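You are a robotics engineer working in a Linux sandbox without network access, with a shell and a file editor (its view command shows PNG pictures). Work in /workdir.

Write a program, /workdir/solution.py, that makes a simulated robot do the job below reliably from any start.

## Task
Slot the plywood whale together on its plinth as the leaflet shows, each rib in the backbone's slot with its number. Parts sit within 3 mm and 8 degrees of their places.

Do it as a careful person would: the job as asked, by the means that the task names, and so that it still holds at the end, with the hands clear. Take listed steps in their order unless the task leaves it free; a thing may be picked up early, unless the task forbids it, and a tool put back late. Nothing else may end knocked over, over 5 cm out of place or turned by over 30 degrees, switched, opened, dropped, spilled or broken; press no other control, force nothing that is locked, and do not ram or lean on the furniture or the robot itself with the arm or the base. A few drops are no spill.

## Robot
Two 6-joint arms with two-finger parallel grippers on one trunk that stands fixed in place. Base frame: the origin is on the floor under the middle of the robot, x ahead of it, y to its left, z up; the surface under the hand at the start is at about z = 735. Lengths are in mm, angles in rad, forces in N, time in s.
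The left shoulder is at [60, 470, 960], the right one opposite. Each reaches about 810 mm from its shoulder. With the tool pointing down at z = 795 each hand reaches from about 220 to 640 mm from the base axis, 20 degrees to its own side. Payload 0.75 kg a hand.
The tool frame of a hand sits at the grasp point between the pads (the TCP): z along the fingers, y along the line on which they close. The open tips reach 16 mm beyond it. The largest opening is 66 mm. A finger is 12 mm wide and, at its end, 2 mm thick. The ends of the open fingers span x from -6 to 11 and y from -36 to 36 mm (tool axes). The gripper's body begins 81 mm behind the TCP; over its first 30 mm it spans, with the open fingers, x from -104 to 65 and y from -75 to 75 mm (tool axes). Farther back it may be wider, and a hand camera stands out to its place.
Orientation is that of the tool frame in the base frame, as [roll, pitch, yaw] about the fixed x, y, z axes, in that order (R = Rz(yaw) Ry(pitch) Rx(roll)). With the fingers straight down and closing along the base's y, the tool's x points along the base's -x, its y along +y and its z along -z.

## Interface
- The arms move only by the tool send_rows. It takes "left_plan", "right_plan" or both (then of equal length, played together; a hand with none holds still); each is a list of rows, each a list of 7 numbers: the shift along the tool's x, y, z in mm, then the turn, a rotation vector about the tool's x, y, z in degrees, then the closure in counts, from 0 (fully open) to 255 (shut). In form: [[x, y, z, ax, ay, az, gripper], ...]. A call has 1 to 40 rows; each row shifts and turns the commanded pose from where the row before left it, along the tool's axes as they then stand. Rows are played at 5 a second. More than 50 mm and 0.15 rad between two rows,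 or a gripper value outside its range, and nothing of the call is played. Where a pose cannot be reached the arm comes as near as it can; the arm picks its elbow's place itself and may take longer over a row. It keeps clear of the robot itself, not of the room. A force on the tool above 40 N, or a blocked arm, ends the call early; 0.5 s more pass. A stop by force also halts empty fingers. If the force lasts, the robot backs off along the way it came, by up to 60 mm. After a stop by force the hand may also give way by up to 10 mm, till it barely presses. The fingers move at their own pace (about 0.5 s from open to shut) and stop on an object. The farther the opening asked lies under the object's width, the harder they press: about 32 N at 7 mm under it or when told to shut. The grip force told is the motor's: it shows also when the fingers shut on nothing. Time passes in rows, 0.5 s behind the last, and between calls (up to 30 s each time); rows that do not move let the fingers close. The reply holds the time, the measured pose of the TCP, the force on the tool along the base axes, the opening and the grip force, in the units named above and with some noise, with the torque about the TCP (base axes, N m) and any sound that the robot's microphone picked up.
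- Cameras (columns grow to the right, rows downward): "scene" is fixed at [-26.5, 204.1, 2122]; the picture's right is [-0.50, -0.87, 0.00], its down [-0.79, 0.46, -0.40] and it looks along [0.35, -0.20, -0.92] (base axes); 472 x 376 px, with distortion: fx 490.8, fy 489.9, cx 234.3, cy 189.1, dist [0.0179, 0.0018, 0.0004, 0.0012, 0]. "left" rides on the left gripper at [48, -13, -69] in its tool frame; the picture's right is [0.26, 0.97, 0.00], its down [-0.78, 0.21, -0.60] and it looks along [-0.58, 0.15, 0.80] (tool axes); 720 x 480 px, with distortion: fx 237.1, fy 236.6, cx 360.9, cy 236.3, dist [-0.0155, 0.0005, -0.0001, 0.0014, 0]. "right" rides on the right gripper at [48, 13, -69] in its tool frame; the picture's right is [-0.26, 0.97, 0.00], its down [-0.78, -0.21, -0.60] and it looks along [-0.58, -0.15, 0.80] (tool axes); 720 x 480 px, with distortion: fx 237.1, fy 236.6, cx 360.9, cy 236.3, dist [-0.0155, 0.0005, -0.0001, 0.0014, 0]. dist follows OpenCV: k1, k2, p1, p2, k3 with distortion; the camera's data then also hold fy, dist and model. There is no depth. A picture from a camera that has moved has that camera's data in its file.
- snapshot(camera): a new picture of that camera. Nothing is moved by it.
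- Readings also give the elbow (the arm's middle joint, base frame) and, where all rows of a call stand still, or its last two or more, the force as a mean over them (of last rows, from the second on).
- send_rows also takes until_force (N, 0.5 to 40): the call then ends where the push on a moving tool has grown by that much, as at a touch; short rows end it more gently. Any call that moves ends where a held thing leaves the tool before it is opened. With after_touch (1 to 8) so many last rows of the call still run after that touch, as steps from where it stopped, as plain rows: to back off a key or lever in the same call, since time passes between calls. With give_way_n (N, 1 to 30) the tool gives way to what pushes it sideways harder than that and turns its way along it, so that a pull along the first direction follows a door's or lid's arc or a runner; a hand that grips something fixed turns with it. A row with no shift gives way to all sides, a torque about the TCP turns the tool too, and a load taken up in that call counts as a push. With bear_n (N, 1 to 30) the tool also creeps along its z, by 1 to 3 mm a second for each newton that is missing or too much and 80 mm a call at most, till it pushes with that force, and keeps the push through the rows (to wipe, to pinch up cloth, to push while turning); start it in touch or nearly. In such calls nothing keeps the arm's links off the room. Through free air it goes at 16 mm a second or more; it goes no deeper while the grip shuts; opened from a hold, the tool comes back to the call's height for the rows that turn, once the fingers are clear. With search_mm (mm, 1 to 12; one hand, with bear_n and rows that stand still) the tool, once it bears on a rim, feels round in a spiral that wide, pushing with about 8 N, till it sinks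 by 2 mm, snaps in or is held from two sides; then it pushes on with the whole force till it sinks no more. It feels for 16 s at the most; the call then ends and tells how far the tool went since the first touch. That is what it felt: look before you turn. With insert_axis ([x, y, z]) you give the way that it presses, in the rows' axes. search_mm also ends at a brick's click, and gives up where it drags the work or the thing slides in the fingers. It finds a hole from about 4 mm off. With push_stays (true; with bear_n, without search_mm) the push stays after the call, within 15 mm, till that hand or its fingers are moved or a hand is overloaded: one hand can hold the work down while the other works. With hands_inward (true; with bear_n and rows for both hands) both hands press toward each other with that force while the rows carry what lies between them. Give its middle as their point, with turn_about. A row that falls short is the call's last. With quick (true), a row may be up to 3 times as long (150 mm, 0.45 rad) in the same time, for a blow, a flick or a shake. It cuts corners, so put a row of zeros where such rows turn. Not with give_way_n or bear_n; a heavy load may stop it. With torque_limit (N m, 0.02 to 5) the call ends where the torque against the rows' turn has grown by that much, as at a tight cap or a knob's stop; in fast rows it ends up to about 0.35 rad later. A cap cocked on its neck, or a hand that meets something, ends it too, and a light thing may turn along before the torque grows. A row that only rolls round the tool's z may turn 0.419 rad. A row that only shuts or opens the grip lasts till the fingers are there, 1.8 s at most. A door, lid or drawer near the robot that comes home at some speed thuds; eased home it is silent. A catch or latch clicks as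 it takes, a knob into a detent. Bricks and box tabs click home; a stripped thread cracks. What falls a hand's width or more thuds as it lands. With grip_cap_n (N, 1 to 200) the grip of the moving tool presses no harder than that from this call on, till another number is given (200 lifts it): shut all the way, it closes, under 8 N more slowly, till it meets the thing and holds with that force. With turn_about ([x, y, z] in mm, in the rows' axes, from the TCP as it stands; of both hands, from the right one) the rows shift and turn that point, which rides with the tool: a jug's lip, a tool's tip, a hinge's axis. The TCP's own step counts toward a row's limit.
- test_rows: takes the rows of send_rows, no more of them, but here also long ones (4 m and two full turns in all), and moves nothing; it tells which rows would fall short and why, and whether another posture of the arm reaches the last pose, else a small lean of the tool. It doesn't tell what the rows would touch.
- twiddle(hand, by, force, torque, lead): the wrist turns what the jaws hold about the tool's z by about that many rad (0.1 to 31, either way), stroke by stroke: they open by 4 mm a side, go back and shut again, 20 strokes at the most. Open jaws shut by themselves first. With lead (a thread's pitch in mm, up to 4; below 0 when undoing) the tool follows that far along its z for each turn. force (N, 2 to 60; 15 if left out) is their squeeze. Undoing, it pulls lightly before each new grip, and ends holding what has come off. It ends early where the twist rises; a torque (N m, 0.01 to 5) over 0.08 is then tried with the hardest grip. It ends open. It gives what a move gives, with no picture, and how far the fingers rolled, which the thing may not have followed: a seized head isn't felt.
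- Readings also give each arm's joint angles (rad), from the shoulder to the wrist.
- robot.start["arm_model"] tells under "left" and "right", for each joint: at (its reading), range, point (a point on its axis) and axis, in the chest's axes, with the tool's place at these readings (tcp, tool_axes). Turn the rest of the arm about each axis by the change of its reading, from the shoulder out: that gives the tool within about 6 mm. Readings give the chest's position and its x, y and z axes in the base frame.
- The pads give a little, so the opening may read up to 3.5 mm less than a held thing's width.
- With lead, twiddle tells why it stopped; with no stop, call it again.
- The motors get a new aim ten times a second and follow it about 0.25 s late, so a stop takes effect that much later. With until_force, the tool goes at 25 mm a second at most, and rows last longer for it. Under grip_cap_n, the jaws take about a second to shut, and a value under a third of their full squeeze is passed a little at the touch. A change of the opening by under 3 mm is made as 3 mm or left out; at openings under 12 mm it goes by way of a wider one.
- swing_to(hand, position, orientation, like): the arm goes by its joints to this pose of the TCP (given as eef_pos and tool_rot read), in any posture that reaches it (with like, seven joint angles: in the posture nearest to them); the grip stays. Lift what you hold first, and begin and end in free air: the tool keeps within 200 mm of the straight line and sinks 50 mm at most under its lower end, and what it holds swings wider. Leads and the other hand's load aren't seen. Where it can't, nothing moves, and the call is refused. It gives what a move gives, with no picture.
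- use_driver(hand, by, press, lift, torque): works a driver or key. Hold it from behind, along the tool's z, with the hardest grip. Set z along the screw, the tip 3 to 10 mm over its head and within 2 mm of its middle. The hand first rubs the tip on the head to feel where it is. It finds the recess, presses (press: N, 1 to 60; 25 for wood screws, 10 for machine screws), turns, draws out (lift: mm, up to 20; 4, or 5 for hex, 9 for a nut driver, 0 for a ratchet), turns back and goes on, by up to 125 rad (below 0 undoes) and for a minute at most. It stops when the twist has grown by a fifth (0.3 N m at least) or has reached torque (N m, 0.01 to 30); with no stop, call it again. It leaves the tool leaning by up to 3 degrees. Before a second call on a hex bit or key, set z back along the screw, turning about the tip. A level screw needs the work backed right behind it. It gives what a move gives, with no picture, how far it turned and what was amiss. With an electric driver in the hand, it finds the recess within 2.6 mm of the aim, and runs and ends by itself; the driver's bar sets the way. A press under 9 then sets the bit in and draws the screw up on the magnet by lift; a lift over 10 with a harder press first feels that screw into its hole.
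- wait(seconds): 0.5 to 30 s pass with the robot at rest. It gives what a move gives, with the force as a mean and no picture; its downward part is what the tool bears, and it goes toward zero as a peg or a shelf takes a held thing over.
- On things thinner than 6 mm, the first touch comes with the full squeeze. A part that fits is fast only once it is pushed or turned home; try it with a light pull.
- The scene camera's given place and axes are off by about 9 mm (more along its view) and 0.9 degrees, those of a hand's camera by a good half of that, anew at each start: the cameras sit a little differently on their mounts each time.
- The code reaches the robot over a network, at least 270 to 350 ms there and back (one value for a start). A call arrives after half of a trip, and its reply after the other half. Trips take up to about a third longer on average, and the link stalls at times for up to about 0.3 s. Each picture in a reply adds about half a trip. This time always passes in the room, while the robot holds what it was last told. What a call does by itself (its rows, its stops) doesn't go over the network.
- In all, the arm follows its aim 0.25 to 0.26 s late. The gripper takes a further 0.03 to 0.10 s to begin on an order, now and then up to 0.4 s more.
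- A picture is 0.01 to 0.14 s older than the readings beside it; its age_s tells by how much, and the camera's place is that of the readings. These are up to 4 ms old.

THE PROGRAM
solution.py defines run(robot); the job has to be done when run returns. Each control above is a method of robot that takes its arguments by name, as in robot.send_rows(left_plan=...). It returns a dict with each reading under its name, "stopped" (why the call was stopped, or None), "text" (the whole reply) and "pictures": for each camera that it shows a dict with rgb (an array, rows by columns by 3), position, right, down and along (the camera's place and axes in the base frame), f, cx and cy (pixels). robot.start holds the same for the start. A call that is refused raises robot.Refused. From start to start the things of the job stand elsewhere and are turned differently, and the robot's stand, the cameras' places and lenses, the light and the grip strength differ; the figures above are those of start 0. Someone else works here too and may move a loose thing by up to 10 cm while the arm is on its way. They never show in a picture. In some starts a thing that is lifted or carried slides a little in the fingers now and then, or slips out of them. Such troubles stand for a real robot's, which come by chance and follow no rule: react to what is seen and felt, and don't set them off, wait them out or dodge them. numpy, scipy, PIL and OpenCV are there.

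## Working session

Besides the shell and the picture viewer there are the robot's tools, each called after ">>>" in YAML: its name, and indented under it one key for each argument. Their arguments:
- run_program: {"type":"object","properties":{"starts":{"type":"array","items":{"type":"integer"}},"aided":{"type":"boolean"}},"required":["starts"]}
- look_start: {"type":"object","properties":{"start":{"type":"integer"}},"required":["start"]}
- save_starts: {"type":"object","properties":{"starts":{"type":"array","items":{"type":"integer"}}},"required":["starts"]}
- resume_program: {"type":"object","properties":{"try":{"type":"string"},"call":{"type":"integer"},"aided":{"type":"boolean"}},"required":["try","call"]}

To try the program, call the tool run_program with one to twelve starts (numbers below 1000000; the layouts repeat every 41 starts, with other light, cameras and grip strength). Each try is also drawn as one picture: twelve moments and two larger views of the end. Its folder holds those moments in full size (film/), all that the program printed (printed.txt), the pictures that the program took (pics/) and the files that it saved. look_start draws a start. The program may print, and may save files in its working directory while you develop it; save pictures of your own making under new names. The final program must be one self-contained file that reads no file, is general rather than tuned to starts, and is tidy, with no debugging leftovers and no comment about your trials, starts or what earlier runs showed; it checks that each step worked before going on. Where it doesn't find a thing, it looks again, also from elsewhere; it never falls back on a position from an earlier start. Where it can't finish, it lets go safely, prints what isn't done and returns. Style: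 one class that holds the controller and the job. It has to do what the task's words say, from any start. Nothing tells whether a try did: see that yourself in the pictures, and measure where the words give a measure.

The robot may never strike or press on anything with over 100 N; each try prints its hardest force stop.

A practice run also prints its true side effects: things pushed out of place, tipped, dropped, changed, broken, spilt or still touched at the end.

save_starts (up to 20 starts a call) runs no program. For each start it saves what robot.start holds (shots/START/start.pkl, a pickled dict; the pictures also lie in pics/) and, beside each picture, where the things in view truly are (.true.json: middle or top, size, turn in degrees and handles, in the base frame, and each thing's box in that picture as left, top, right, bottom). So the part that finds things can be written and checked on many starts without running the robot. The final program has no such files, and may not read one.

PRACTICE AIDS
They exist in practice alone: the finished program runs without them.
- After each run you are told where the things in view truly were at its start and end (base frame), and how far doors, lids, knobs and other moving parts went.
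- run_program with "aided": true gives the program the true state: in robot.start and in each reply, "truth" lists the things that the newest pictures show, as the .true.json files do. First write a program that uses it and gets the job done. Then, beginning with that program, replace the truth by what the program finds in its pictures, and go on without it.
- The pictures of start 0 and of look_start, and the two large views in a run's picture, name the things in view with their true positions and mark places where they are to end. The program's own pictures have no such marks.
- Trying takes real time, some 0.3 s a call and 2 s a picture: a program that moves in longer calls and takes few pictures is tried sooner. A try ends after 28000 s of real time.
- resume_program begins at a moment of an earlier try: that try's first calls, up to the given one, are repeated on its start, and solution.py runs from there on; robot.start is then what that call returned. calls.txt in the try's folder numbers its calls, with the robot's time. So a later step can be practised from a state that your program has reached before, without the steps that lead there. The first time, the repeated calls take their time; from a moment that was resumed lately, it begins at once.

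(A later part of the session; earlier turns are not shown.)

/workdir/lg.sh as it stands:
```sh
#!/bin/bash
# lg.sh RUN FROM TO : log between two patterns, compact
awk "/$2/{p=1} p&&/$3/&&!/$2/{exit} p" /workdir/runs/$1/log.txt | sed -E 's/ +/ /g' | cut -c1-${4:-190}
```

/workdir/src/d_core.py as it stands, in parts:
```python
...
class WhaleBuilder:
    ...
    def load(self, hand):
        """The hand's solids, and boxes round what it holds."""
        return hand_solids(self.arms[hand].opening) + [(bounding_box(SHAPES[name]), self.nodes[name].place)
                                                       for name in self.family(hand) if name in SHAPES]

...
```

```bash
cd /workdir; cat src/d_core.py
```

```text
# ---------------------------------------------------------------- the controller and the job

HANDS = ("left", "right")
SIDE = {"left": 1, "right": -1}
OTHER = {"left": "right", "right": "left"}
GRIP_COUNTS = ((0, 8.0, 18.9, 34.9, 49.9, 65.9), (255, 225, 180, 120, 60, 0))
UP = np.array([0.0, 0.0, 1.0])
HAND_OVER_COST = 8.0
MOST_ATTEMPTS = 6

# What stands on the table: about where (seen from the plinth), how far from there (mm) and how much turned (degrees).
STATIONS = {"plinth": (None, 220, 25), "rest": ((20, 135), 100, 20), "block": ((70, -140), 150, 40),
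            "left rack": ((-370, 50), 170, 40), "right rack": ((380, 50), 170, 40)}

# Places on the table, for looking for a part and for putting one down.
TABLE_SPOTS = sorted(product((300, 440, 580), range(-560, 561, 160)), key=lambda spot: abs(spot[1]) + spot[0])


class Trouble(Exception):
    """A step did not work out."""


class WhaleBuilder:
    """Keeps one estimate of where the hands, the cameras and all the things truly are, and builds by it.

    Each of them is a node with a place in its parent's frame. All their errors share one
    covariance, and every picture narrows it.
    """

    def __init__(self, robot):
        self.robot = robot
        self.nodes, self.arms, self.covariance = {}, {}, np.zeros((0, 0))
        self.grasps = {name: list(grasps_of(name, face_grasps, edge_grasps)) for name in SEATS}
        self.flat_grasps = {name: list(grasps_of(name, flat_grasps)) for name in SEATS}
        self.missing = set()
        start = robot.start
        chest = pose(start["chest position"], np.transpose(start["chest axes"]))
        for hand in HANDS:
            reading = self.reading_in(start, hand)
            arm = self.arms[hand] = arm_geometry(start["arm_model"][hand], chest)
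            arm.command, arm.reading, arm.grip, arm.grasp, arm.way_out = reading, reading, 0, None, None
            arm.habits, arm.doubt = np.r_[np.zeros(6), FRICTION], np.diag(np.r_[np.full(6, 0.015), FRICTION / 6] ** 2)
            self.add_node(hand, None, reading, ARM_ERRORS)
            self.add_node(hand + " camera", hand, inv(reading) @ make_view(start["pictures"][hand]).pose,
                          spread((4, 4, 10), 0.5))
        self.add_node("scene camera", None, make_view(start["pictures"]["scene"]).pose, spread((9, 9, 15), 0.9))
        self.add_node("trunk", None, chest, np.zeros(6))
        self.take_readings(start)

    # ------------------------------------------------------------ where things are

    def add_node(self, name, parent, place, sigma):
        first = len(self.covariance)
        self.covariance = block_diag(self.covariance, np.diag(sigma ** 2))
        self.nodes[name] = Record(parent=parent, place=place, basis=np.eye(6),
                                  errors=np.zeros(len(sigma)), span=slice(first, first + len(sigma)))

    def where(self, name):
        node = self.nodes[name]
        return self.where(node.parent) @ node.place if node.parent else node.place

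    def slopes(self, name):
        """How a node twists, in the base frame, with each of the errors."""
        node = self.nodes[name]
        slopes = self.slopes(node.parent) if node.parent else np.zeros((6, len(self.covariance)))
        slopes[:, node.span] += adjoint(self.where(name)) @ node.basis
        return slopes

    def family(self, name):
        """A node and all that rides on it."""
        return [name] + [member for child, node in self.nodes.items() if node.parent == name
                         for member in self.family(child)]

    def correct(self, errors):
        for node in self.nodes.values():
            node.errors = node.errors + errors[node.span]
            node.place = node.place @ twist(node.basis @ errors[node.span])
        for hand, arm in self.arms.items():
            self.nodes[hand].place = self.tool_for(hand, arm.reading)

    def loosen(self, name, sigma, about=np.eye(4)):
        """Allows that a node has twisted by about sigma, about a frame given in its own."""
        first, root = self.nodes[name].span.start, adjoint(about) * sigma
        self.covariance[first:first + 6, first:first + 6] += root @ root.T

    def attach(self, name, parent, place, sigma, about=np.eye(4)):
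        if name not in self.nodes:
            self.add_node(name, parent, place, np.zeros(6))
        node = self.nodes[name]
        node.parent, node.place = parent, place
        self.covariance[node.span] = self.covariance[:, node.span] = 0
        self.loosen(name, sigma, about)

    def remember(self):
        return self.covariance.copy(), {name: Record(**vars(node)) for name, node in self.nodes.items()}

    def recall(self, memory):
        self.covariance = memory[0].copy()
        self.nodes = {name: Record(**vars(node)) for name, node in memory[1].items()}

    @staticmethod
    def reading_in(reply, hand):
        return pose(reply[hand + "_eef_pos"], Rotation.from_euler("xyz", reply[hand + "_tool_rot"]).as_matrix())

    def take_readings(self, reply):
        for hand, arm in self.arms.items():
            reading, node = self.reading_in(reply, hand), self.nodes[hand]
            self.loosen(hand, spread(0.5, 0.2) * np.sqrt(min(apart(arm.reading, reading) / 150, 1)))
            arm.reading, arm.opening = reading, reply[hand + "_opening"]
            node.place, node.basis = true_tool(arm, reading, node.errors)

    def tool_for(self, hand, reading):
        return true_tool(self.arms[hand], reading, self.nodes[hand].errors)[0]

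    def reading_for(self, hand, tool):
        """What the arm reads when its tool is truly at this pose."""
        reading = tool
        for _ in range(3):
            reading = reading @ inv(self.tool_for(hand, reading)) @ tool
        return reading

    # ------------------------------------------------------------ looking

    def picture(self, camera):
        view = make_view(self.robot.snapshot(camera=camera)["pictures"][camera])
        view.eye, view.opening = camera + " camera", {hand: arm.opening for hand, arm in self.arms.items()}
        return view

    def bodies(self, view, wanted):
        """All that may show in a view, as (name of its node, mesh, pose)."""
        bodies = [(name, SHAPES[name], self.where(name)) for name in self.nodes if name in SHAPES and name != "leaflet"]
        for hand, opening in view.opening.items():
            own = view.eye in self.family(hand)
            solids = jaws(opening, "shown" if hand in wanted else "mask") if own else hand_solids(opening, "mask")
            bodies += [(hand, shape, self.where(hand) @ place) for shape, place in solids]
        return bodies

    def register(self, view, wanted):
        """Corrects the estimate by the edges of the wanted things; tells how many of each one's were met."""
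        def relative(name, place):
            return adjoint(inv(place)) @ (self.slopes(name) - self.slopes(view.eye))

        scale = np.array([1, 1, 1, 60, 60, 60])[:, None]
        seen = np.vstack([scale * relative(name, self.where(name)) for name in wanted])
        variances, directions = np.linalg.eigh(seen @ self.covariance @ seen.T)
        free = variances > 0.02 ** 2
        gain = self.covariance @ seen.T @ directions[:, free] / np.sqrt(variances[free])
        state, reach = np.zeros(free.sum()), 60
        while True:
            bodies, eye = self.bodies(view, wanted), inv(self.where(view.eye))
            chosen = [k for k, body in enumerate(bodies) if body[0] in wanted]
            samples = refine(view, [(shape, eye @ place) for _, shape, place in bodies], chosen,
                             {k: relative(bodies[k][0], bodies[k][2]) @ gain for k in chosen}, state, reach)
            self.correct(gain @ (samples.state - state))
            if samples.reach <= 3:
                break
            state, reach = samples.state, 12 if samples.reach > 20 else 6 if samples.reach > 7 else 3
        self.covariance -= gain @ (np.eye(len(state)) - np.linalg.inv(samples.info)) @ gain.T
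        samples.names = np.array([body[0] for body in bodies])[samples.body]
        return samples

    def search(self, view, name, span, angles):
        """Finds a thing on the table within span of its estimate, by how it looks from above."""
        eye, start, score = self.where(view.eye), self.where(name), 0
        bodies = [(SHAPES[member], self.where(member)) for member in self.family(name)]
        points = np.vstack([apply(inv(level(start, 0)) @ place, shape.points) for shape, place in bodies])
        middle = level(start, 0) @ move(*(points[:, :2].min(0) + points[:, :2].max(0)) / 2, np.median(points[:, 2]))
        cell = max(1.5, np.linalg.norm(middle[:3, 3] - eye[:3, 3]) / view.focal[0])
        shift = np.eye(4)
        for span, angles in ((span, angles), (15, np.arange(-6, 6.1, 1.5))):
            score, step = best_match(view, eye, [(shape, shift @ place) for shape, place in bodies],
                                     shift @ middle, span, angles, cell)
            shift = step @ shift
        return score, shift @ start

    def observe(self, name, eye, place, sigma):
        """Takes in that a thing looks to lie at this place on the table from this camera."""
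        rows = [0, 1, 5]
        for _ in range(2):
            now = self.where(name)
            seen = (adjoint(inv(now)) @ (self.slopes(name) - self.slopes(eye)))[rows]
            gain = self.covariance @ seen.T @ np.linalg.inv(seen @ self.covariance @ seen.T + np.diag(sigma[rows] ** 2))
            relative = inv(self.where(eye)) @ place
            self.correct(gain @ untwist(inv(now) @ place)[rows])
            place = self.where(eye) @ relative
        self.covariance -= gain @ seen @ self.covariance

    # ------------------------------------------------------------ moving

    def play(self, hand, commands, opening=None, pace=30.0, still=2, free=False):
        """Sends the commanded pose through these poses, by at most `pace` mm a row."""
        arm, poses = self.arms[hand], []
        if opening is not None:
            arm.grip = int(round(np.interp(opening, *GRIP_COUNTS)))
        last, start = arm.command, arm.reading
        for goal in commands:
            step = untwist(inv(last) @ goal)
            count = int(np.ceil(max(np.linalg.norm(step[:3]) / pace, np.linalg.norm(step[3:]) / min(0.13, pace / 100))))
            poses += [between(last, goal, (k + 1) / count) for k in range(count)]
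            last = goal
        poses += [last] * still
        for first in range(0, len(poses), 40):
            rows, before = [], arm.command
            for goal in poses[first:first + 40]:
                step = untwist(inv(arm.command) @ goal)
                shift, degrees = step[:3].round(1), np.degrees(step[3:]).round(2)
                rows.append([*shift.tolist(), *degrees.tolist(), arm.grip])
                arm.command = arm.command @ twist(np.r_[shift, np.radians(degrees)])
            try:
                reply = self.robot.send_rows(**{hand + "_plan": rows})
            except self.robot.Refused as refusal:
                arm.command = before
                raise Trouble(f"a move of the {hand} arm was refused: {refusal}") from refusal
            self.take_readings(reply)
            if reply["stopped"] or "out of reach" in reply["text"]:
                arm.command = arm.reading
                raise Trouble(f"the {hand} arm stopped short: {reply['stopped'] or 'out of reach'}")
        if free:
            learn_habits(arm, [joints_for(arm, step) for step in (start, *poses)], joints_for(arm, arm.reading))

    def steer(self, hand, focus, goal, way, free=True):
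        """Takes a frame that rides on the tool to a goal near by, exactly across `way` and fairly so along it.

        The command is the one that does best over the likely cases of the soft joints.
        """
        arm, along = self.arms[hand], goal[:3, :3].T @ way
        now = joints_for(arm, arm.reading)
        wanted = joints_for(arm, raised(arm, self.reading_for(hand, goal @ inv(focus)), 0))
        weights = block_diag(np.eye(3) - 0.45 * np.outer(along, along), np.eye(3) * 70)
        levers, cases = weights @ adjoint(inv(focus)) @ joint_axes(arm, wanted), joint_cases(arm, wanted)

        def misses(push):
            return ((come_to_rest(cases, now, [now + push - arm.habits[:6]]) - wanted) @ levers.T).ravel()

        full = wanted - now + np.sign(wanted - now) * arm.habits[6:]
        fits = [least_squares(misses, full * used, x_scale=FRICTION, ftol=1e-3, method="lm")
                for used in (np.ones(6), (0, 1, 0, 1, 1, 1), (0, 1, 1, 1, 1, 1), (1, 1, 0, 1, 1, 1), (0, 0, 0, 1, 1, 1))]
        push = min(fits, key=lambda fit: fit.cost).x
        self.play(hand, [tool_at(arm, now + push - arm.habits[:6])], pace=15, free=free)

    def advance(self, hand, focus, goal, way, stride=4.0, free=True):
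        """Takes a frame that rides on the tool along `way` to its goal, stride by stride; tells whether it got there.

        The aim never runs far ahead of the hand, so the push on an obstacle stays gentle.
        """
        def left():
            return (goal[:3, 3] - (self.where(hand) @ focus)[:3, 3]) @ way

        aim = least = left()
        idle = 0
        while idle < 3:
            aim = aim - aim / np.ceil(aim / stride) if aim > 0.01 else min(aim, 0) - 1.5 * (least > 1.2)
            aim = max(aim, left() - stride - (5 if free else 2.5))
            self.steer(hand, focus, move(*(-aim * way)) @ goal, way, free)
            if left() < 1.2:
                return True
            idle = 0 if left() < least - 0.7 else idle + 1
            least = min(least, left())
        return False

    def trim(self, hand, focus, goal, way, within):
        """Steers again, a few times at most, while a frame that rides on the tool lies beside its goal."""
        for _ in range(3):
            if np.linalg.norm(np.cross((self.where(hand) @ focus - goal)[:3, 3], way)) < within:
                break
            self.steer(hand, focus, goal, way, False)

    def relax(self, hand):
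        """Takes back what the arm presses with."""
        arm = self.arms[hand]
        self.play(hand, [tool_at(arm, joints_for(arm, arm.reading) - arm.habits[:6])], pace=10)

    def back_off(self, hand, careful, farther=45):
        """Draws the hand out of its work, in small strides for the first stretch."""
        arm, start = self.arms[hand], self.where(hand)
        way, arm.way_out = arm.way_out, None
        self.relax(hand)
        self.advance(hand, PAD, move(*(careful * way)) @ start @ PAD, way, 6, False)
        self.steer(hand, PAD, raised(arm, move(*((careful + farther) * way)) @ start, 0) @ PAD, way)

    def margin(self, hand, tool):
        return reach_margin(self.arms[hand], self.reading_for(hand, tool))

    def obstacles(self, hand, ignore=()):
        """What a hand may run into: points all over the things, and the big convex things."""
        names = [name for name in self.nodes if name in SHAPES and name not in [*ignore, *self.family(hand)]]
        points = [apply(self.where(name), SKIN_POINTS[name]) for name in names]
        other = OTHER[hand]
        if other not in ignore:
            points.append(apply(self.where(other), hand_points(self.arms[other].opening)))
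        return np.vstack(points), [(SHAPES[name], self.where(name)) for name in names if name in CONVEX]

    def load(self, hand):
        """The hand's solids, and boxes round what it holds."""
        return hand_solids(self.arms[hand].opening) + [(bounding_box(SHAPES[name]), self.nodes[name].place)
                                                       for name in self.family(hand) if name in SHAPES]

    @staticmethod
    def clearance(solids, tool, obstacles):
        """How far solids that ride on the tool stay from the table and the obstacles."""
        points, convex = obstacles
        points = apply(inv(tool), points)
        own = np.vstack([apply(place, shape.points) for shape, place in solids])
        points = points[((points > own.min(0) - 40) & (points < own.max(0) + 40)).all(1)]
        corners = apply(tool, own)
        return min(40, corners[:, 2].min() - TABLE_TOP,
                   *[gap(shape, apply(inv(place), points)) for shape, place in solids],
                   *[gap(shape, apply(inv(place), corners)) for shape, place in convex])

    def travel(self, hand, tool, opening=None):
        """Goes to a pose in free air: up, over with all joints turning evenly, and down."""
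        arm, solids, obstacles = self.arms[hand], self.load(hand), self.obstacles(hand)
        ends = arm.command, self.reading_for(hand, tool)
        routes = []
        for height in (0, 30, 60, 100, 150, 220):
            top = min(end[2, 3] for end in ends) + height
            start, goal = [raised(arm, end, max(top - end[2, 3], 0)) for end in ends]
            first, last = joints_for(arm, start), joints_for(arm, goal)
            path = [between(ends[0], start, 0.5),
                    *[tool_at(arm, joints) for joints in np.linspace(first, last, int(abs(last - first).max() / 0.08) + 6)],
                    between(goal, ends[1], 0.5), ends[1]]
            room = min(self.clearance(solids, self.tool_for(hand, step), obstacles)
                       + max(0, 25 - min(apart(step, end) for end in ends) / 2) for step in path)
            routes.append((room, path))
            if room > 30:
                break
        room, path = best_of(routes)
        if room < 15:
            raise Trouble(f"the {hand} hand finds no free way")
        self.play(hand, path, opening, 40, free=True)

    def calibrate_fingers(self, hand):
        """Finds how the camera sits by the fingers' outline against the room."""
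        self.travel(hand, facing((450, SIDE[hand] * 400, 1130), 0, pitch=50))
        views, fits = [], []
        for opening in (19, 40, 66):
            self.play(hand, [], opening, still=5)
            views.append(self.picture(hand))
        before = self.remember()
        for order in permutations(views):
            fits.append((np.mean([share_met(self.register(view, [hand]).hit) for view in order]), self.remember()))
            self.recall(before)
        share, memory = best_of(fits)
        say('fingers', hand, np.round([fit[0] for fit in fits], 2))
        if share < 0.75:
            raise Trouble(f"the {hand} camera does not show its fingers as it should")
        self.recall(memory)
```

View /workdir/v/w.png

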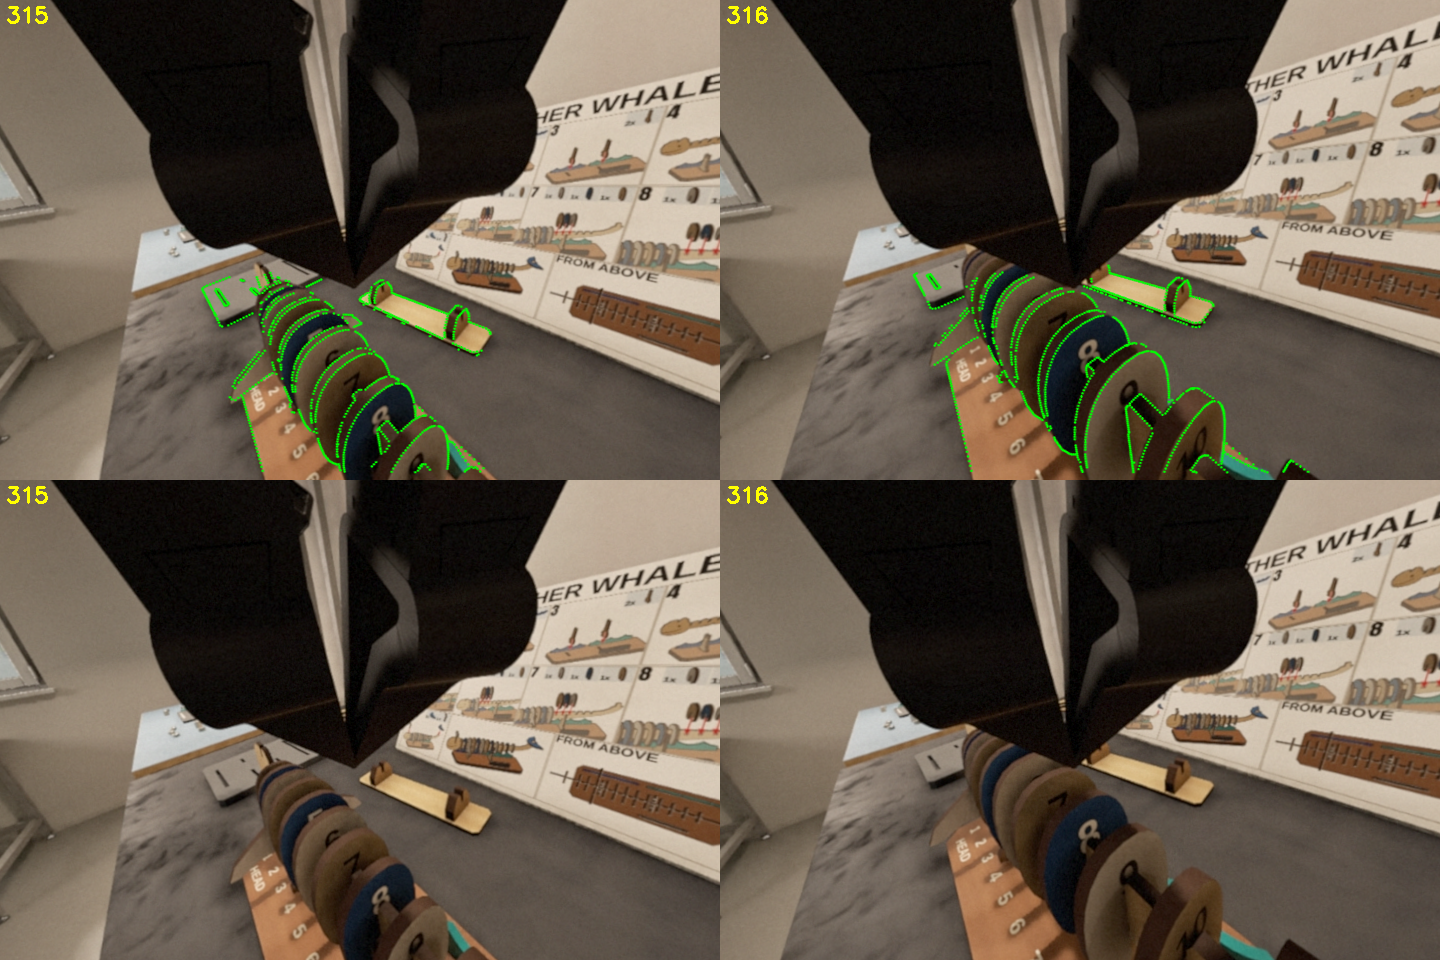

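```bash
cd /workdir; ./lg.sh 030_start12 'install backbone' 'TROUBLE in find_part' 170 | head -75; cat runs/030_start12/printed.txt | tail -12
```

```text
 > install backbone
===== backbone [('left', array([-76. , -6.71, 30.38, -94.83, 94.83, 48.32]), 41.7)]
 > pick left backbone
 > travel right
r t 716.6 at [ 302. -559.2 998.8] lag [ 8 7 -2 -19 -4 15] sag [ 9 -4 1 -12 1 9] F [5.2, -2.7, 1.3] op 41.2 
 > travel left 43.900000000000006
l t 724.6 at [605.1 168.6 839.7] lag [-2 6 4 -8 11 -6] sag [ 1 16 2 -10 7 -2] F [-4.2, 2.7, 2.8] op 44.2 
 > grip left backbone
 reg 91 left camera backbone:454/473 rest:285/290 moved [-0.33 0.43 0.85 0.06 -0.05 0.05]
 shares
 > advance left 15
l t 726.6 at [611. 167.7 839.2] lag [ -1 15 5 -11 7 -2] sag [ -3 16 4 -12 5 -1] F [1.2, -1.2, -0.7] op 44.2 
l t 728.2 at [625.9 164.6 826.1] lag [ -2 2 18 -23 -3 9] sag [ -3 17 8 -16 1 2] F [-8.0, 6.0, 2.7] op 44.2 
l t 729.6 at [639.8 167.4 818.9] lag [ -2 6 10 -17 12 6] sag [ -5 19 5 -16 6 3] F [-8.2, 4.8, 2.8] op 44.2 
l t 731.0 at [650.1 164.4 811.7] lag [ 0 9 0 7 15 -20] sag [-4 20 2 -9 8 -3] F [-8.1, 5.7, 3.1] op 44.2 
 reg 92 left camera backbone:540/569 rest:323/328 moved [-0.06 0.07 -0.07 0.07 0.03 0.06]
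 shares
 > advance left 7
l t 732.9 at [653.8 165.4 808.3] lag [ -2 5 9 2 7 -17] sag [-4 20 2 -7 7 -6] F [-7.5, 4.5, 3.1] op 44.2 
l t 734.3 at [657.7 164.5 805.4] lag [ -1 5 11 -18 1 0] sag [-4 20 2 -9 6 -6] F [-8.3, 5.8, 2.8] op 44.2 
l t 735.8 at [662.7 166.6 801.2] lag [ -1 7 10 -16 9 2] sag [ -4 20 2 -10 6 -5] F [-8.8, 4.9, 2.8] op 44.2 
 reg 93 left camera backbone:501/516 rest:324/334 moved [-0.08 -0.06 -0.18 -0. 0.04 0.01]
 shares
 > advance left 4
l t 737.6 at [664.7 165.6 800.5] lag [-4 3 12 -2 -2 -9] sag [ -4 20 2 -10 6 -5] F [-9.1, 5.5, 3.8] op 44.2 
l t 739.0 at [667.3 164.7 798.4] lag [-2 7 6 -4 1 -8] sag [ -4 20 2 -10 6 -5] F [-9.3, 6.3, 3.1] op 44.2 
l t 740.5 at [669.4 167.5 797.5] lag [ -3 10 -1 -1 11 -13] sag [ -4 20 2 -10 6 -5] F [-5.1, 3.0, 3.0] op 44.2 
 reg 94 left camera backbone:493/500 rest:312/328 moved [-0.03 -0.22 0.25 0. -0.01 -0.02]
 shares
 > advance left 3
l t 742.5 at [671.9 165.4 794.5] lag [ -4 9 3 5 4 -19] sag [ -4 20 2 -10 6 -5] F [-7.9, 5.5, 3.3] op 44.2 
l t 743.9 at [674.3 166. 794.3] lag [-2 8 3 -5 9 -9] sag [ -4 20 2 -10 6 -5] F [-8.9, 6.0, 4.2] op 44.2 
 grip miss [-0.9 -0.46 -0.02 -0.19 -0.07 -0.06]
l t 745.5 at [675. 166. 794.4] lag [ -3 10 1 -10 8 -6] sag [ -4 20 2 -10 6 -5] F [-4.6, 2.4, 3.5] op 40.5 
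 > back_off left 22 50
l t 746.8 at [675. 165.9 794.5] lag [ -5 20 0 -1 6 -14] sag [ -4 20 2 -10 6 -5] F [-6.0, 4.9, 1.4] op 40.5 
 > advance left 6
l t 748.4 at [675.1 165.8 795.5] lag [ -6 40 10 -20 -3 7] sag [ -4 20 2 -10 6 -5] F [3.4, -1.8, -5.7] op 40.5 
l t 749.8 at [674.9 166. 798.7] lag [ -4 46 -12 -7 7 -7] sag [ -4 20 2 -10 6 -5] F [11.0, -8.0, -6.8] op 40.5 
l t 751.2 at [673.6 166.4 801.3] lag [ -3 43 -5 -5 5 -10] sag [ -4 20 2 -10 6 -5] F [8.3, -4.8, -6.9] op 40.5 
l t 752.6 at [674.3 166.2 804.1] lag [-3 45 -7 -5 8 -7] sag [ -4 20 2 -10 6 -5] F [8.3, -5.3, -7.7] op 40.5 
l t 754.0 at [674.9 165.8 808. ] lag [ -4 42 -5 -16 2 4] sag [ -4 20 2 -10 6 -5] F [10.8, -7.6, -6.8] op 40.5 
l t 755.4 at [674.7 165.9 812.2] lag [ -3 42 -8 -13 3 3] sag [ -4 20 2 -10 6 -5] F [11.3, -8.1, -7.0] op 40.5 
l t 756.8 at [674.3 166.9 812.5] lag [-5 39 9 -6 6 -8] sag [ -4 20 2 -10 6 -5] F [-0.4, 0.0, -4.5] op 40.5 
l t 758.2 at [674.4 166.6 813.3] lag [ -5 41 10 -16 5 3] sag [ -4 20 2 -10 6 -5] F [0.3, -0.4, -5.0] op 40.5 
l t 759.6 at [674.7 167. 816.5] lag [ -4 41 -4 -17 9 0] sag [ -4 20 2 -10 6 -5] F [10.3, -7.9, -7.3] op 40.5 
l t 761.6 at [673.5 166. 861.5] lag [ -4 37 15 -10 0 -2] sag [-4 23 5 -8 4 -5] F [0.8, -0.3, -6.2] op 40.5 
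 reg 95 left camera rest:88/99 backbone:575/587 moved [ 0.35 -0.69 -0.08 -0.1 -0.05 -0.06]
 shares
 in hand [1.06 0.08 0.23 0.22 0.06 0.06]
 > set_in left backbone
 > travel left
l t 766.6 at [496.1 128.6 920. ] lag [ -1 35 0 -22 4 8] sag [ 1 21 6 -19 6 5] F [6.0, -7.2, -3.3] op 40.5 
 reg 96 left camera plinth:11/11 bluewave:23/24 frontleg:36/38 backbone:568/579 moved [ 0.52 0.7 0.04 0.11 -0.11 -0.09]
 shares
 in hand [1.07 0.08 0.25 0.22 0.06 0.06]
 > advance left 14
l t 768.7 at [495. 126.1 906.1] lag [ 0 8 5 -12 9 3] sag [ 0 23 6 -16 6 6] F [-2.8, 3.8, 1.5] op 40.5 
l t 770.1 at [495.5 126.5 896.4] lag [ -1 9 -8 0 9 -13] sag [ 0 23 3 -11 7 0] F [0.2, -1.2, 1.9] op 40.5 
l t 771.5 at [495.6 126.6 886.8] lag [ -1 6 1 -22 7 11] sag [ 0 22 5 -15 6 4] F [0.8, -1.4, 1.6] op 40.5 
l t 772.9 at [495.4 126.8 885.6] lag [ -1 5 2 -19 7 8] sag [ -1 21 6 -16 6 5] F [0.7, -0.8, 1.3] op 40.5 
 reg 97 left camera plinth:49/50 bluewave:58/68 frontleg:108/111 hindleg:28/28 backbone:580/585 moved [ 0.23 0.09 0.41 0.09 -0.06 -0.03]
 shares
 in hand [1.08 0.09 0.26 0.22 0.06 0.05]
 > advance left 6
l t 774.9 at [495.5 127. 880.6] lag [ -1 7 -1 -13 10 3] sag [ -1 21 5 -16 7 5] F [0.6, -1.3, 2.0] op 40.5 
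l t 776.3 at [495.4 127.5 875.3] lag [-1 8 -4 -5 13 -4] sag [ -1 22 5 -14 8 4] F [0.6, -1.7, 1.6] op 40.5 
l t 777.7 at [494.5 126.9 870.9] lag [ -1 5 0 -10 8 -2] sag [ -1 21 6 -14 7 3] F [0.5, -0.6, 2.3] op 40.5 
 reg 98 left camera plinth:71/73 bluewave:62/80 frontleg:121/122 tealwave:23/25 hindleg:66/67 backbone:540/550 moved [-0.18 0.14 -0.47 -0.06 0.06 -0.02]
 shares
 in hand [1.08 0.09 0.25 0.21 0.07 0.06]
 at 26 [ 0.09 -1.13 0.22 -0.32 0.07 -0.22] seat off [0. 0. 0.]
 > advance left 3
l t 779.6 at [495.4 126.6 868.1] lag [ -1 8 -1 -16 4 1] sag [ -1 21 6 -14 7 3] F [0.6, -2.2, 1.6] op 40.5 
l t 781.0 at [495.4 126.8 865.1] lag [ -1 9 1 -23 7 8] sag [ -1 21 6 -14 7 3] F [0.7, -0.7, 2.1] op 40.5 
Trying again: the backbone is not where it was
Trying again: the spout is not to be found
Trying again: the spout is not to be found
Trying again: the spout is not to be found
Trying again: the spout is not to be found
Trying again: the spout is not to be found
Not in place: spout.
```

View /workdir/runs/030_start12/film.png

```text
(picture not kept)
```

```bash
cd /workdir; for r in runs/030_*; do echo -n "$r: "; grep -h shares $r/log.txt | tr ' ' '\n' | grep : | awk -F'[:/]' '$2<0.52{printf "%s:%s/%s ",$1,$2,$3}' | cut -c1-330; echo; done; echo; for r in runs/030_*; do echo -n "$r: "; grep -h " final " $r/log.txt | sed -E 's/[][]/ /g' | awk '{n=NF; d=sqrt($(n-5)^2+$(n-4)^2+$(n-3)^2); a=sqrt($(n-2)^2+$(n-1)^2+$n^2); if(d>md){md=d;w=$2$3} if(a>ma){ma=a;v=$2$3}} END{print md,w,ma,v}'; done; grep -n "def share_met" -A6 src/*.py
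```

```text
runs/030_start10: tealwave:0.37/77 tealwave:0.46/118 tealwave:0.49/119 

runs/030_start11: tealwave:0.24/43 backbone:0.45/74 rib2:0.49/39 

runs/030_start12: nameplate:0.49/77 nameplate:0.47/68 nameplate:0.47/67 nameplate:0.48/75 backbone:0.41/50 backbone:0.49/59 backbone:0.50/34 backbone:0.48/55 backbone:0.48/69 backbone:0.49/87 backbone:0.40/39 backbone:0.21/56 

runs/030_start17: nameplate:0.49/77 tealwave:0.46/59 tealwave:0.42/53 tealwave:0.43/43 tealwave:0.47/26 rib8:0.49/98 rib8:0.47/101 frontleg:0.50/12 

runs/030_start3: nameplate:0.43/54 nameplate:0.48/82 nameplate:0.45/87 nameplate:0.46/92 nameplate:0.43/54 bluewave:0.25/57 rib2:0.39/40 rib2:0.47/121 rib4:0.51/57 hindleg:0.48/42 rib2:0.43/22 rib5:0.45/43 rib7:0.39/48 rib10:0.38/49 

runs/030_start5: tealwave:0.51/80 tealwave:0.35/37 tealwave:0.26/41 

runs/030_start7: tealwave:0.40/116 rib4:0.42/56 

runs/030_start9: backbone:0.36/22 backbone:0.32/22 backbone:0.46/35 backbone:0.51/66 plinth:0.51/157 frontleg:0.50/16 rib9:0.49/62 hindleg:0.50/16 rib6:0.50/2 rib9:0.44/3 


runs/030_start10: 1.92637 hindleg 2.30495 hindleg
runs/030_start11: 1.79477 rib4 3.06612 rib4
runs/030_start12:    
runs/030_start17: 1.23839 frontleg 1.18136 tealwave
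runs/030_start3: 1.48489 fluke1.12 2.35045 rib4
runs/030_start5: 1.3159 fluke-1.16 1.52751 rib5
runs/030_start7: 1.1466 frontleg 1.18296 tealwave
runs/030_start9: 1.48846 frontleg 0.838391 bluewave
src/c_vision.py:241:def share_met(hits):
src/c_vision.py-242-    """What share of the edge samples was met; a few alone tell little either way."""
src/c_vision.py-243-    return (hits.sum() + 4) / (len(hits) + 6)
src/c_vision.py-244-
src/c_vision.py-245-
src/c_vision.py-246-def flattened(view, plane, half, cell):
src/c_vision.py-247-    """The picture as it lies on a plane (given in the camera's frame), and where the plane is in it."""
```

```bash
cd /workdir; python - <<'E'
import json,glob,numpy as np
for s in list(range(0,20)):
    f=glob.glob(f'shots/{s}/pics/*scene*.true.json')
    if not f: continue
    t=json.load(open(f[0]))
    t=t if isinstance(t,list) else t.get('things',t)
    if s==0: print([x.get('name') for x in t]); print(t[0])
E
grep -n "STORES" -B1 -A12 src/b_model.py | sed -n 1,80p
```

```text
['slotted plinth', 'plywood leg', 'plywood leg', 'blue wave', 'teal wave', 'black name plate', 'beige rib', 'blue rib', 'white flipper rib', 'beige rib', 'blue rib', 'white rib', 'beige rib', 'blue rib', 'white rib', 'beige rib']
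{'name': 'slotted plinth', 'centre': [418.0, -26.0, 745.0], 'size': [330.0, 126.0, 20.0], 'yaw': -85.0, 'tilt': 0, 'foot_top_z': [735.0, 755.0], 'box': [169, 177, 280, 262]}
117-# Where each part waits, and how deep it sits there.
118:STORES = {name: (rack, move(x, y, 4), RACK_DEPTH) for rack, slots in RACKS.items() for name, (x, y) in slots.items()}
119:STORES["backbone"] = ("rest", move(z=21.5), 14)
120:STORES["fluke"] = ("block", move(z=20.6) @ turn("x", -90), 0)
121-
122-# Where each part belongs, in the leaflet's order, and how far above that it meets the mouths of its slots.
123-ACROSS = turn("z", 90)
124-SEATS = {"name plate": ("plinth", move(60, -50, 8), (12,)),
125-         "teal wave": ("plinth", move(78, 46.9, 8), (12,)),
126-         "blue wave": ("plinth", move(-78, 46.9, 8), (12,)),
127-         **{leg: ("plinth", move(x, 0, 8) @ ACROSS, (12,)) for leg, x in LEG_SLOTS.items()},
128-         "backbone": ("plinth", move(z=71.8), (22, 8)),
129-         **{f"rib {k + 1}": ("backbone", move(x, 0, end - RIB_SLOT_SHARE * size[1]) @ ACROSS,
130-                             (edge - end + RIB_SLOT_SHARE * size[1], RIB_SLOT_SHARE * size[1], edge - end))
131-            for k, ((x, edge, end), size) in enumerate(zip(RIB_SLOTS, RIB_SIZES))},
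132-         "fluke": ("backbone", move(190, 0, 55.1) @ turn("z", -90) @ turn("x", -90), (14,)),
```

```bash
cd /workdir; grep -B6 -A2 -E "shares.*(tealwave:0.24|bluewave:0.25|tealwave:0.26)" runs/030_start{11,3,5}/log.txt | cut -c1-220; cat src/c_vision.py | sed -n 95,245p
```

```text
runs/030_start11/log.txt-r t 414.1 at [490.7 -54.2 787.9] lag [  0  -4 -21   4  21 -10] sag [ -2  15 -12   6  10  -6] F [-2.1, -3.6, 7.1] op 5.0  
runs/030_start11/log.txt-r t 415.6 at [491.3 -54.5 786. ] lag [  1  -1 -27   3  25 -10] sag [ -2  15 -12   6  10  -6] F [-1.5, -1.9, 6.6] op 5.0  
runs/030_start11/log.txt-r t 417.1 at [490.8 -55.8 779.9] lag [  1   1 -15   8  11 -12] sag [ -2  15 -12   6  10  -6] F [-3.1, -3.5, 2.0] op 5.0  
runs/030_start11/log.txt-  reg 50 right camera plinth:123/176 nameplate:11/22 tealwave:8/43 moved [ 0.13  0.04  0.14 -0.03 -0.    0.09]
runs/030_start11/log.txt-  reg 50 right camera plinth:123/176 nameplate:11/22 tealwave:9/44 moved [ 0.13  0.04  0.15 -0.03  0.    0.09]
runs/030_start11/log.txt-  reg 50 right camera plinth:123/176 nameplate:11/22 tealwave:7/41 moved [ 0.13  0.04  0.14 -0.03 -0.    0.09]
runs/030_start11/log.txt:   shares plinth:0.70/176 tealwave:0.24/43
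runs/030_start11/log.txt-   in hand [ 1.1   0.06  0.4  -0.38 -0.41  0.15]
runs/030_start11/log.txt-   at 5 [ 1.39  0.28 -4.27 -0.35  0.36 -0.24] seat off [0. 0. 0.]
--
runs/030_start3/log.txt- > advance left 3
runs/030_start3/log.txt-l t 477.6 at [530.  101.9 781.5] lag [ -5   1  -1 -22   8   5] sag [ -2  12   2 -24   4   6] F [-6.6, 5.0, 4.3] op 4.8  
runs/030_start3/log.txt-l t 479.1 at [531.7 101.6 779.3] lag [ -6   1   2 -20   7   6] sag [ -2  12   2 -24   4   6] F [-15.2, 10.0, 5.5] op 4.8  
runs/030_start3/log.txt-  reg 57 left camera plinth:162/165 bluewave:12/57 moved [ 0.16  0.4   0.3  -0.07 -0.13 -0.15]
runs/030_start3/log.txt-  reg 57 left camera plinth:162/165 bluewave:12/57 moved [ 0.16  0.4   0.3  -0.07 -0.13 -0.15]
runs/030_start3/log.txt-  reg 57 left camera plinth:162/165 bluewave:11/57 moved [ 0.16  0.4   0.3  -0.07 -0.13 -0.15]
runs/030_start3/log.txt:   shares bluewave:0.25/57
runs/030_start3/log.txt-   in hand [ 0.   -0.05 -0.14  0.38  2.88 -0.18]
runs/030_start3/log.txt-   at 1 [ 1.3  -0.42 -0.83  0.11 -0.7   0.39] seat off [0. 0. 0.]
--
runs/030_start5/log.txt- > advance right 3
runs/030_start5/log.txt-r t 366.8 at [518.7 -66.1 779.6] lag [ -1   1 -15  16   8 -11] sag [ -1  18 -13   8   9  -6] F [6.0, 3.1, 1.8] op 5.2  
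runs/030_start5/log.txt-r t 368.2 at [518.9 -65.7 779.2] lag [ 0 -2 -1 11  5 -6] sag [ -1  18 -13   8   9  -6] F [-2.7, -1.2, 1.4] op 5.2  
runs/030_start5/log.txt-  reg 46 right camera plinth:100/146 nameplate:9/19 tealwave:8/41 moved [-0.32 -0.07  0.08  0.03  0.03  0.08]
runs/030_start5/log.txt-  reg 46 right camera plinth:101/147 nameplate:9/19 tealwave:11/38 moved [-0.32 -0.07  0.08  0.03  0.03  0.08]
runs/030_start5/log.txt-  reg 46 right camera plinth:99/145 nameplate:9/19 tealwave:10/38 moved [-0.32 -0.07  0.08  0.03  0.03  0.08]
runs/030_start5/log.txt:   shares plinth:0.68/146 tealwave:0.26/41
runs/030_start5/log.txt-   in hand [ 1.14  0.06 -0.81 -0.29  0.51  0.39]
runs/030_start5/log.txt-   at 1 [ 1.24 -0.12  1.1   0.05 -0.11 -0.13] seat off [0. 0. 0.]
    for index in wanted:
        shape, place = bodies[index]
        points = apply(place, shape.points)
        a, b = points[shape.edges[:, 0]], points[shape.edges[:, 1]]
        depth = np.maximum(np.minimum(a[:, 2], b[:, 2]), 50)
        counts = np.clip(np.round(np.linalg.norm(b - a, axis=1) * view.focal[0] / depth / spacing), 1, 90)
        counts = counts.astype(int)
        edge = np.repeat(np.arange(len(a)), counts)
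        share = (np.arange(len(edge)) - np.repeat(np.cumsum(counts) - counts, counts) + 0.5) / counts[edge]
        along = (b - a)[edge]
        spot = a[edge] + along * share[:, None]
        pixel = project(view, spot)
        tangent = project(view, spot + 1e-3 * along) - pixel
        length = np.linalg.norm(tangent, axis=1) + 1e-12
        normal = tangent[:, ::-1] * (1, -1) / length[:, None]
        keep = (spot[:, 2] > NEAR) & (pixel > 7).all(1) & (pixel < view.size - 8).all(1) & (length > 2e-3)
        keep &= (length * 1e3 / counts[edge] > 0.4 * spacing) | (np.arange(len(edge)) % 2 == 0)
        edge, spot, pixel, normal = edge[keep], spot[keep], pixel[keep], normal[keep]
        beside = np.round(pixel[:, None] + normal[:, None] * np.array([-2.8, -1.6, 1.6, 2.8])[:, None]).astype(int)
        faces = drawn.face_at[beside[..., 1], beside[..., 0]]
        material = drawn.materials[faces]
        own = shape.edge_faces[edge] + drawn.starts[index]
        keep = (faces[:, 1:3, None] == own[:, None]).any((1, 2))
        near = np.einsum("nkj,nj->nk", drawn.planes[faces[:, 1:3]], np.c_[pixel, np.ones(len(pixel))])
        keep &= (near * spot[:, 2:] < 1.004).all(1)
        keep &= (material[:, 0] == material[:, 1]) & (material[:, 2] == material[:, 3])
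        keep &= (material[:, 1] != material[:, 2]) & (material != HIDDEN).all(1)
        found.append((spot[keep], pixel[keep], normal[keep], material[keep, 1:3],
                      drawn.shades[faces[keep, 1:3]], np.full(keep.sum(), index)))
    spot, pixel, normal, sides, shades, body = [np.concatenate(column) for column in zip(*found)]
    first, second = np.moveaxis(PALETTE[sides] * shades[..., None], 1, 0)
    size = np.linalg.norm(second - first, axis=1) + 1e-6
    sure = np.clip(size / (0.3 * np.linalg.norm(first + second, axis=1)) - 0.3, 0, 1) * (sides != UNKNOWN).all(1)
    return Record(spot=spot, pixel=pixel, normal=normal, sides=sides, shades=shades, body=body,
                  step=(second - first) / size[:, None], sure=sure)


def tint(colour):
    """Hue of a colour, drawn toward grey where it is too dark to tell."""
    logs = np.log(colour + 14.0)
    return np.stack([logs[..., 0] - logs[..., 1], logs[..., 2] - logs[..., 1]], -1)


def likeness(colour, material, light):
    """How well colours fit a material (0 to 1), whatever the shade that it lies in."""
    expected = PALETTE[material]
    ratio = (colour.sum(-1) + 6) / (expected.sum(-1) + 6)
    shade = np.clip(ratio, 0.3 * light, 1.7)
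    miss = ((tint(colour) - tint(expected * shade[..., None])) ** 2).sum(-1) / 0.2 ** 2
    miss = miss + (np.log(ratio / shade) / 0.3) ** 2
    return np.where(material == UNKNOWN, 0.6, np.exp(-0.5 * miss))


def edge_candidates(view, samples, reach, keep=4):
    """The best few colour steps on each sample's normal: their offsets (px) and scores."""
    steps = np.arange(-reach - 3, reach + 4)
    line = samples.pixel[:, None] + samples.normal[:, None] * steps[:, None]
    across = samples.normal[:, None, ::-1] * (1, -1)
    profile = sum(colours_at(view, line + across * k) for k in (-1, 0, 1)) / 3
    before, after = profile[:, :-4], profile[:, 4:]
    slope = profile[:, 3:-1] - profile[:, 1:-3]
    size = np.linalg.norm(slope, axis=-1)
    agree = np.einsum("ntc,nc->nt", slope, samples.step) / (size + 1e-6)
    sure = samples.sure[:, None]
    agree = (1 - sure) * (0.8 + 0.2 * agree) + sure * np.clip(0.35 + 0.9 * agree, 0, 1)
    contrast = size / (7 + 0.08 * np.linalg.norm(before + after, axis=-1) / 2)
    score = contrast ** 2 / (1 + contrast ** 2) * agree
    for side, colour in enumerate((before, after)):
        score *= 0.2 + 0.8 * likeness(colour, samples.sides[:, side, None], samples.shades[:, side, None])
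    low, mid, high = size[:, :-2], size[:, 1:-1], size[:, 2:]
    score = np.where((mid >= low) & (mid > high), score[:, 1:-1], 0)
    offset = steps[3:-3] + 0.5 * (high - low) / np.maximum(2 * mid - low - high, 1e-6)
    best = np.argsort(-score, 1)[:, :keep]
    score = np.take_along_axis(score, best, 1)
    return np.where(score > 0, np.take_along_axis(offset, best, 1), 0), score


def sensitivity(view, samples, frame):
    """How far each sample moves along its normal (px) under a twist of the given frame."""
    gain = samples.normal * view.focal / samples.spot[:, 2:]
    pull = np.c_[gain, -(gain * samples.spot[:, :2]).sum(1) / samples.spot[:, 2]] @ frame[:3, :3]
    return np.c_[pull, np.cross(apply(inv(frame), samples.spot), pull)]


SAMPLE_WEIGHT = 0.25


def settle(jacobian, offset, score, start, widths):
    """Robust least squares on the candidates, with a unit prior on every parameter."""
    now = start.copy()
    for width in widths:
        miss = offset - (jacobian @ (now - start))[:, None]
        weight = score * np.exp(-0.5 * (miss / width) ** 2)
        weight /= weight.sum(1, keepdims=True) + 0.12
        weight *= SAMPLE_WEIGHT / width ** 2
        info = (jacobian.T * weight.sum(1)) @ jacobian + np.eye(len(now))
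        now = now + np.linalg.solve(info, jacobian.T @ (weight * miss).sum(1) - now)
    return now, info


def support(offset, score, shift, width):
    return (score * np.exp(-0.5 * ((offset - shift[:, None]) / width) ** 2)).max(1)


def best_start(jacobian, offset, score, start, reach):
    """Tries many draws from the prior and settles the most promising of them."""
    draws = np.random.default_rng(0).normal(size=(200 * reach, len(start))) - start
    draws[0] = 0
    grid = np.arange(-reach - 1, reach + 2)
    table = (score[:, None] * np.exp(-0.5 * ((offset[:, None] - grid[:, None]) / (1.5 + reach / 16)) ** 2)).max(2)
    table[:, [0, -1]] = 0
    some = np.arange(0, len(score), max(1, len(score) // 300))
    cells = np.clip(np.round(draws @ jacobian[some].T).astype(int) + reach + 1, 0, len(grid) - 1)
    results = []
    for k in [0, *np.argsort(-table[some, cells].sum(1))[:9]]:
        shifted = offset - (jacobian @ draws[k])[:, None]
        now, _ = settle(jacobian, shifted, score, start + draws[k], np.geomspace(3 + reach / 10, 1, 10))
        merit = support(offset, score, jacobian @ (now - start), 1.2).sum() - now @ now
        results.append((merit, now))
    return best_of(results)[1]


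def refine(view, bodies, wanted, slopes, state, reach):
    """One round of laying the wanted bodies' edges on the picture's, looking at most `reach` px aside.

    slopes[k] tells how body k twists with each of the unknowns, which now stand at `state`.
    """
    samples = edge_samples(view, bodies, wanted, 4 if reach < 8 else 6)
    samples.state, samples.info, samples.hit, samples.reach = state, np.eye(len(state)), np.zeros(0, bool), 3
    if not len(samples.spot):
        return samples
    jacobian = np.zeros((len(samples.spot), len(state)))
    for k in wanted:
        jacobian[samples.body == k] = sensitivity(view, samples, bodies[k][1])[samples.body == k] @ slopes[k]
    reach = samples.reach = int(min(reach, 5 + 3.5 * np.percentile(np.linalg.norm(jacobian, axis=1), 90)))
    offset, score = edge_candidates(view, samples, reach, 4 + reach // 12)
    if reach >= 8:
        samples.state = best_start(jacobian, offset, score, state, reach)
    else:
        widths = (2.5, 2, 1.5, 1.2, 1, 1, 0.8, 0.8) if reach > 3 else (1.2, 1, 0.8, 0.7, 0.6, 0.6)
        samples.state, samples.info = settle(jacobian, offset, score, state, widths)
    samples.shift = jacobian @ (samples.state - state)
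    samples.hit = support(offset, score, samples.shift, 1.0) > 0.12
    return samples


def share_met(hits):
    """What share of the edge samples was met; a few alone tell little either way."""
    return (hits.sum() + 4) / (len(hits) + 6)
```

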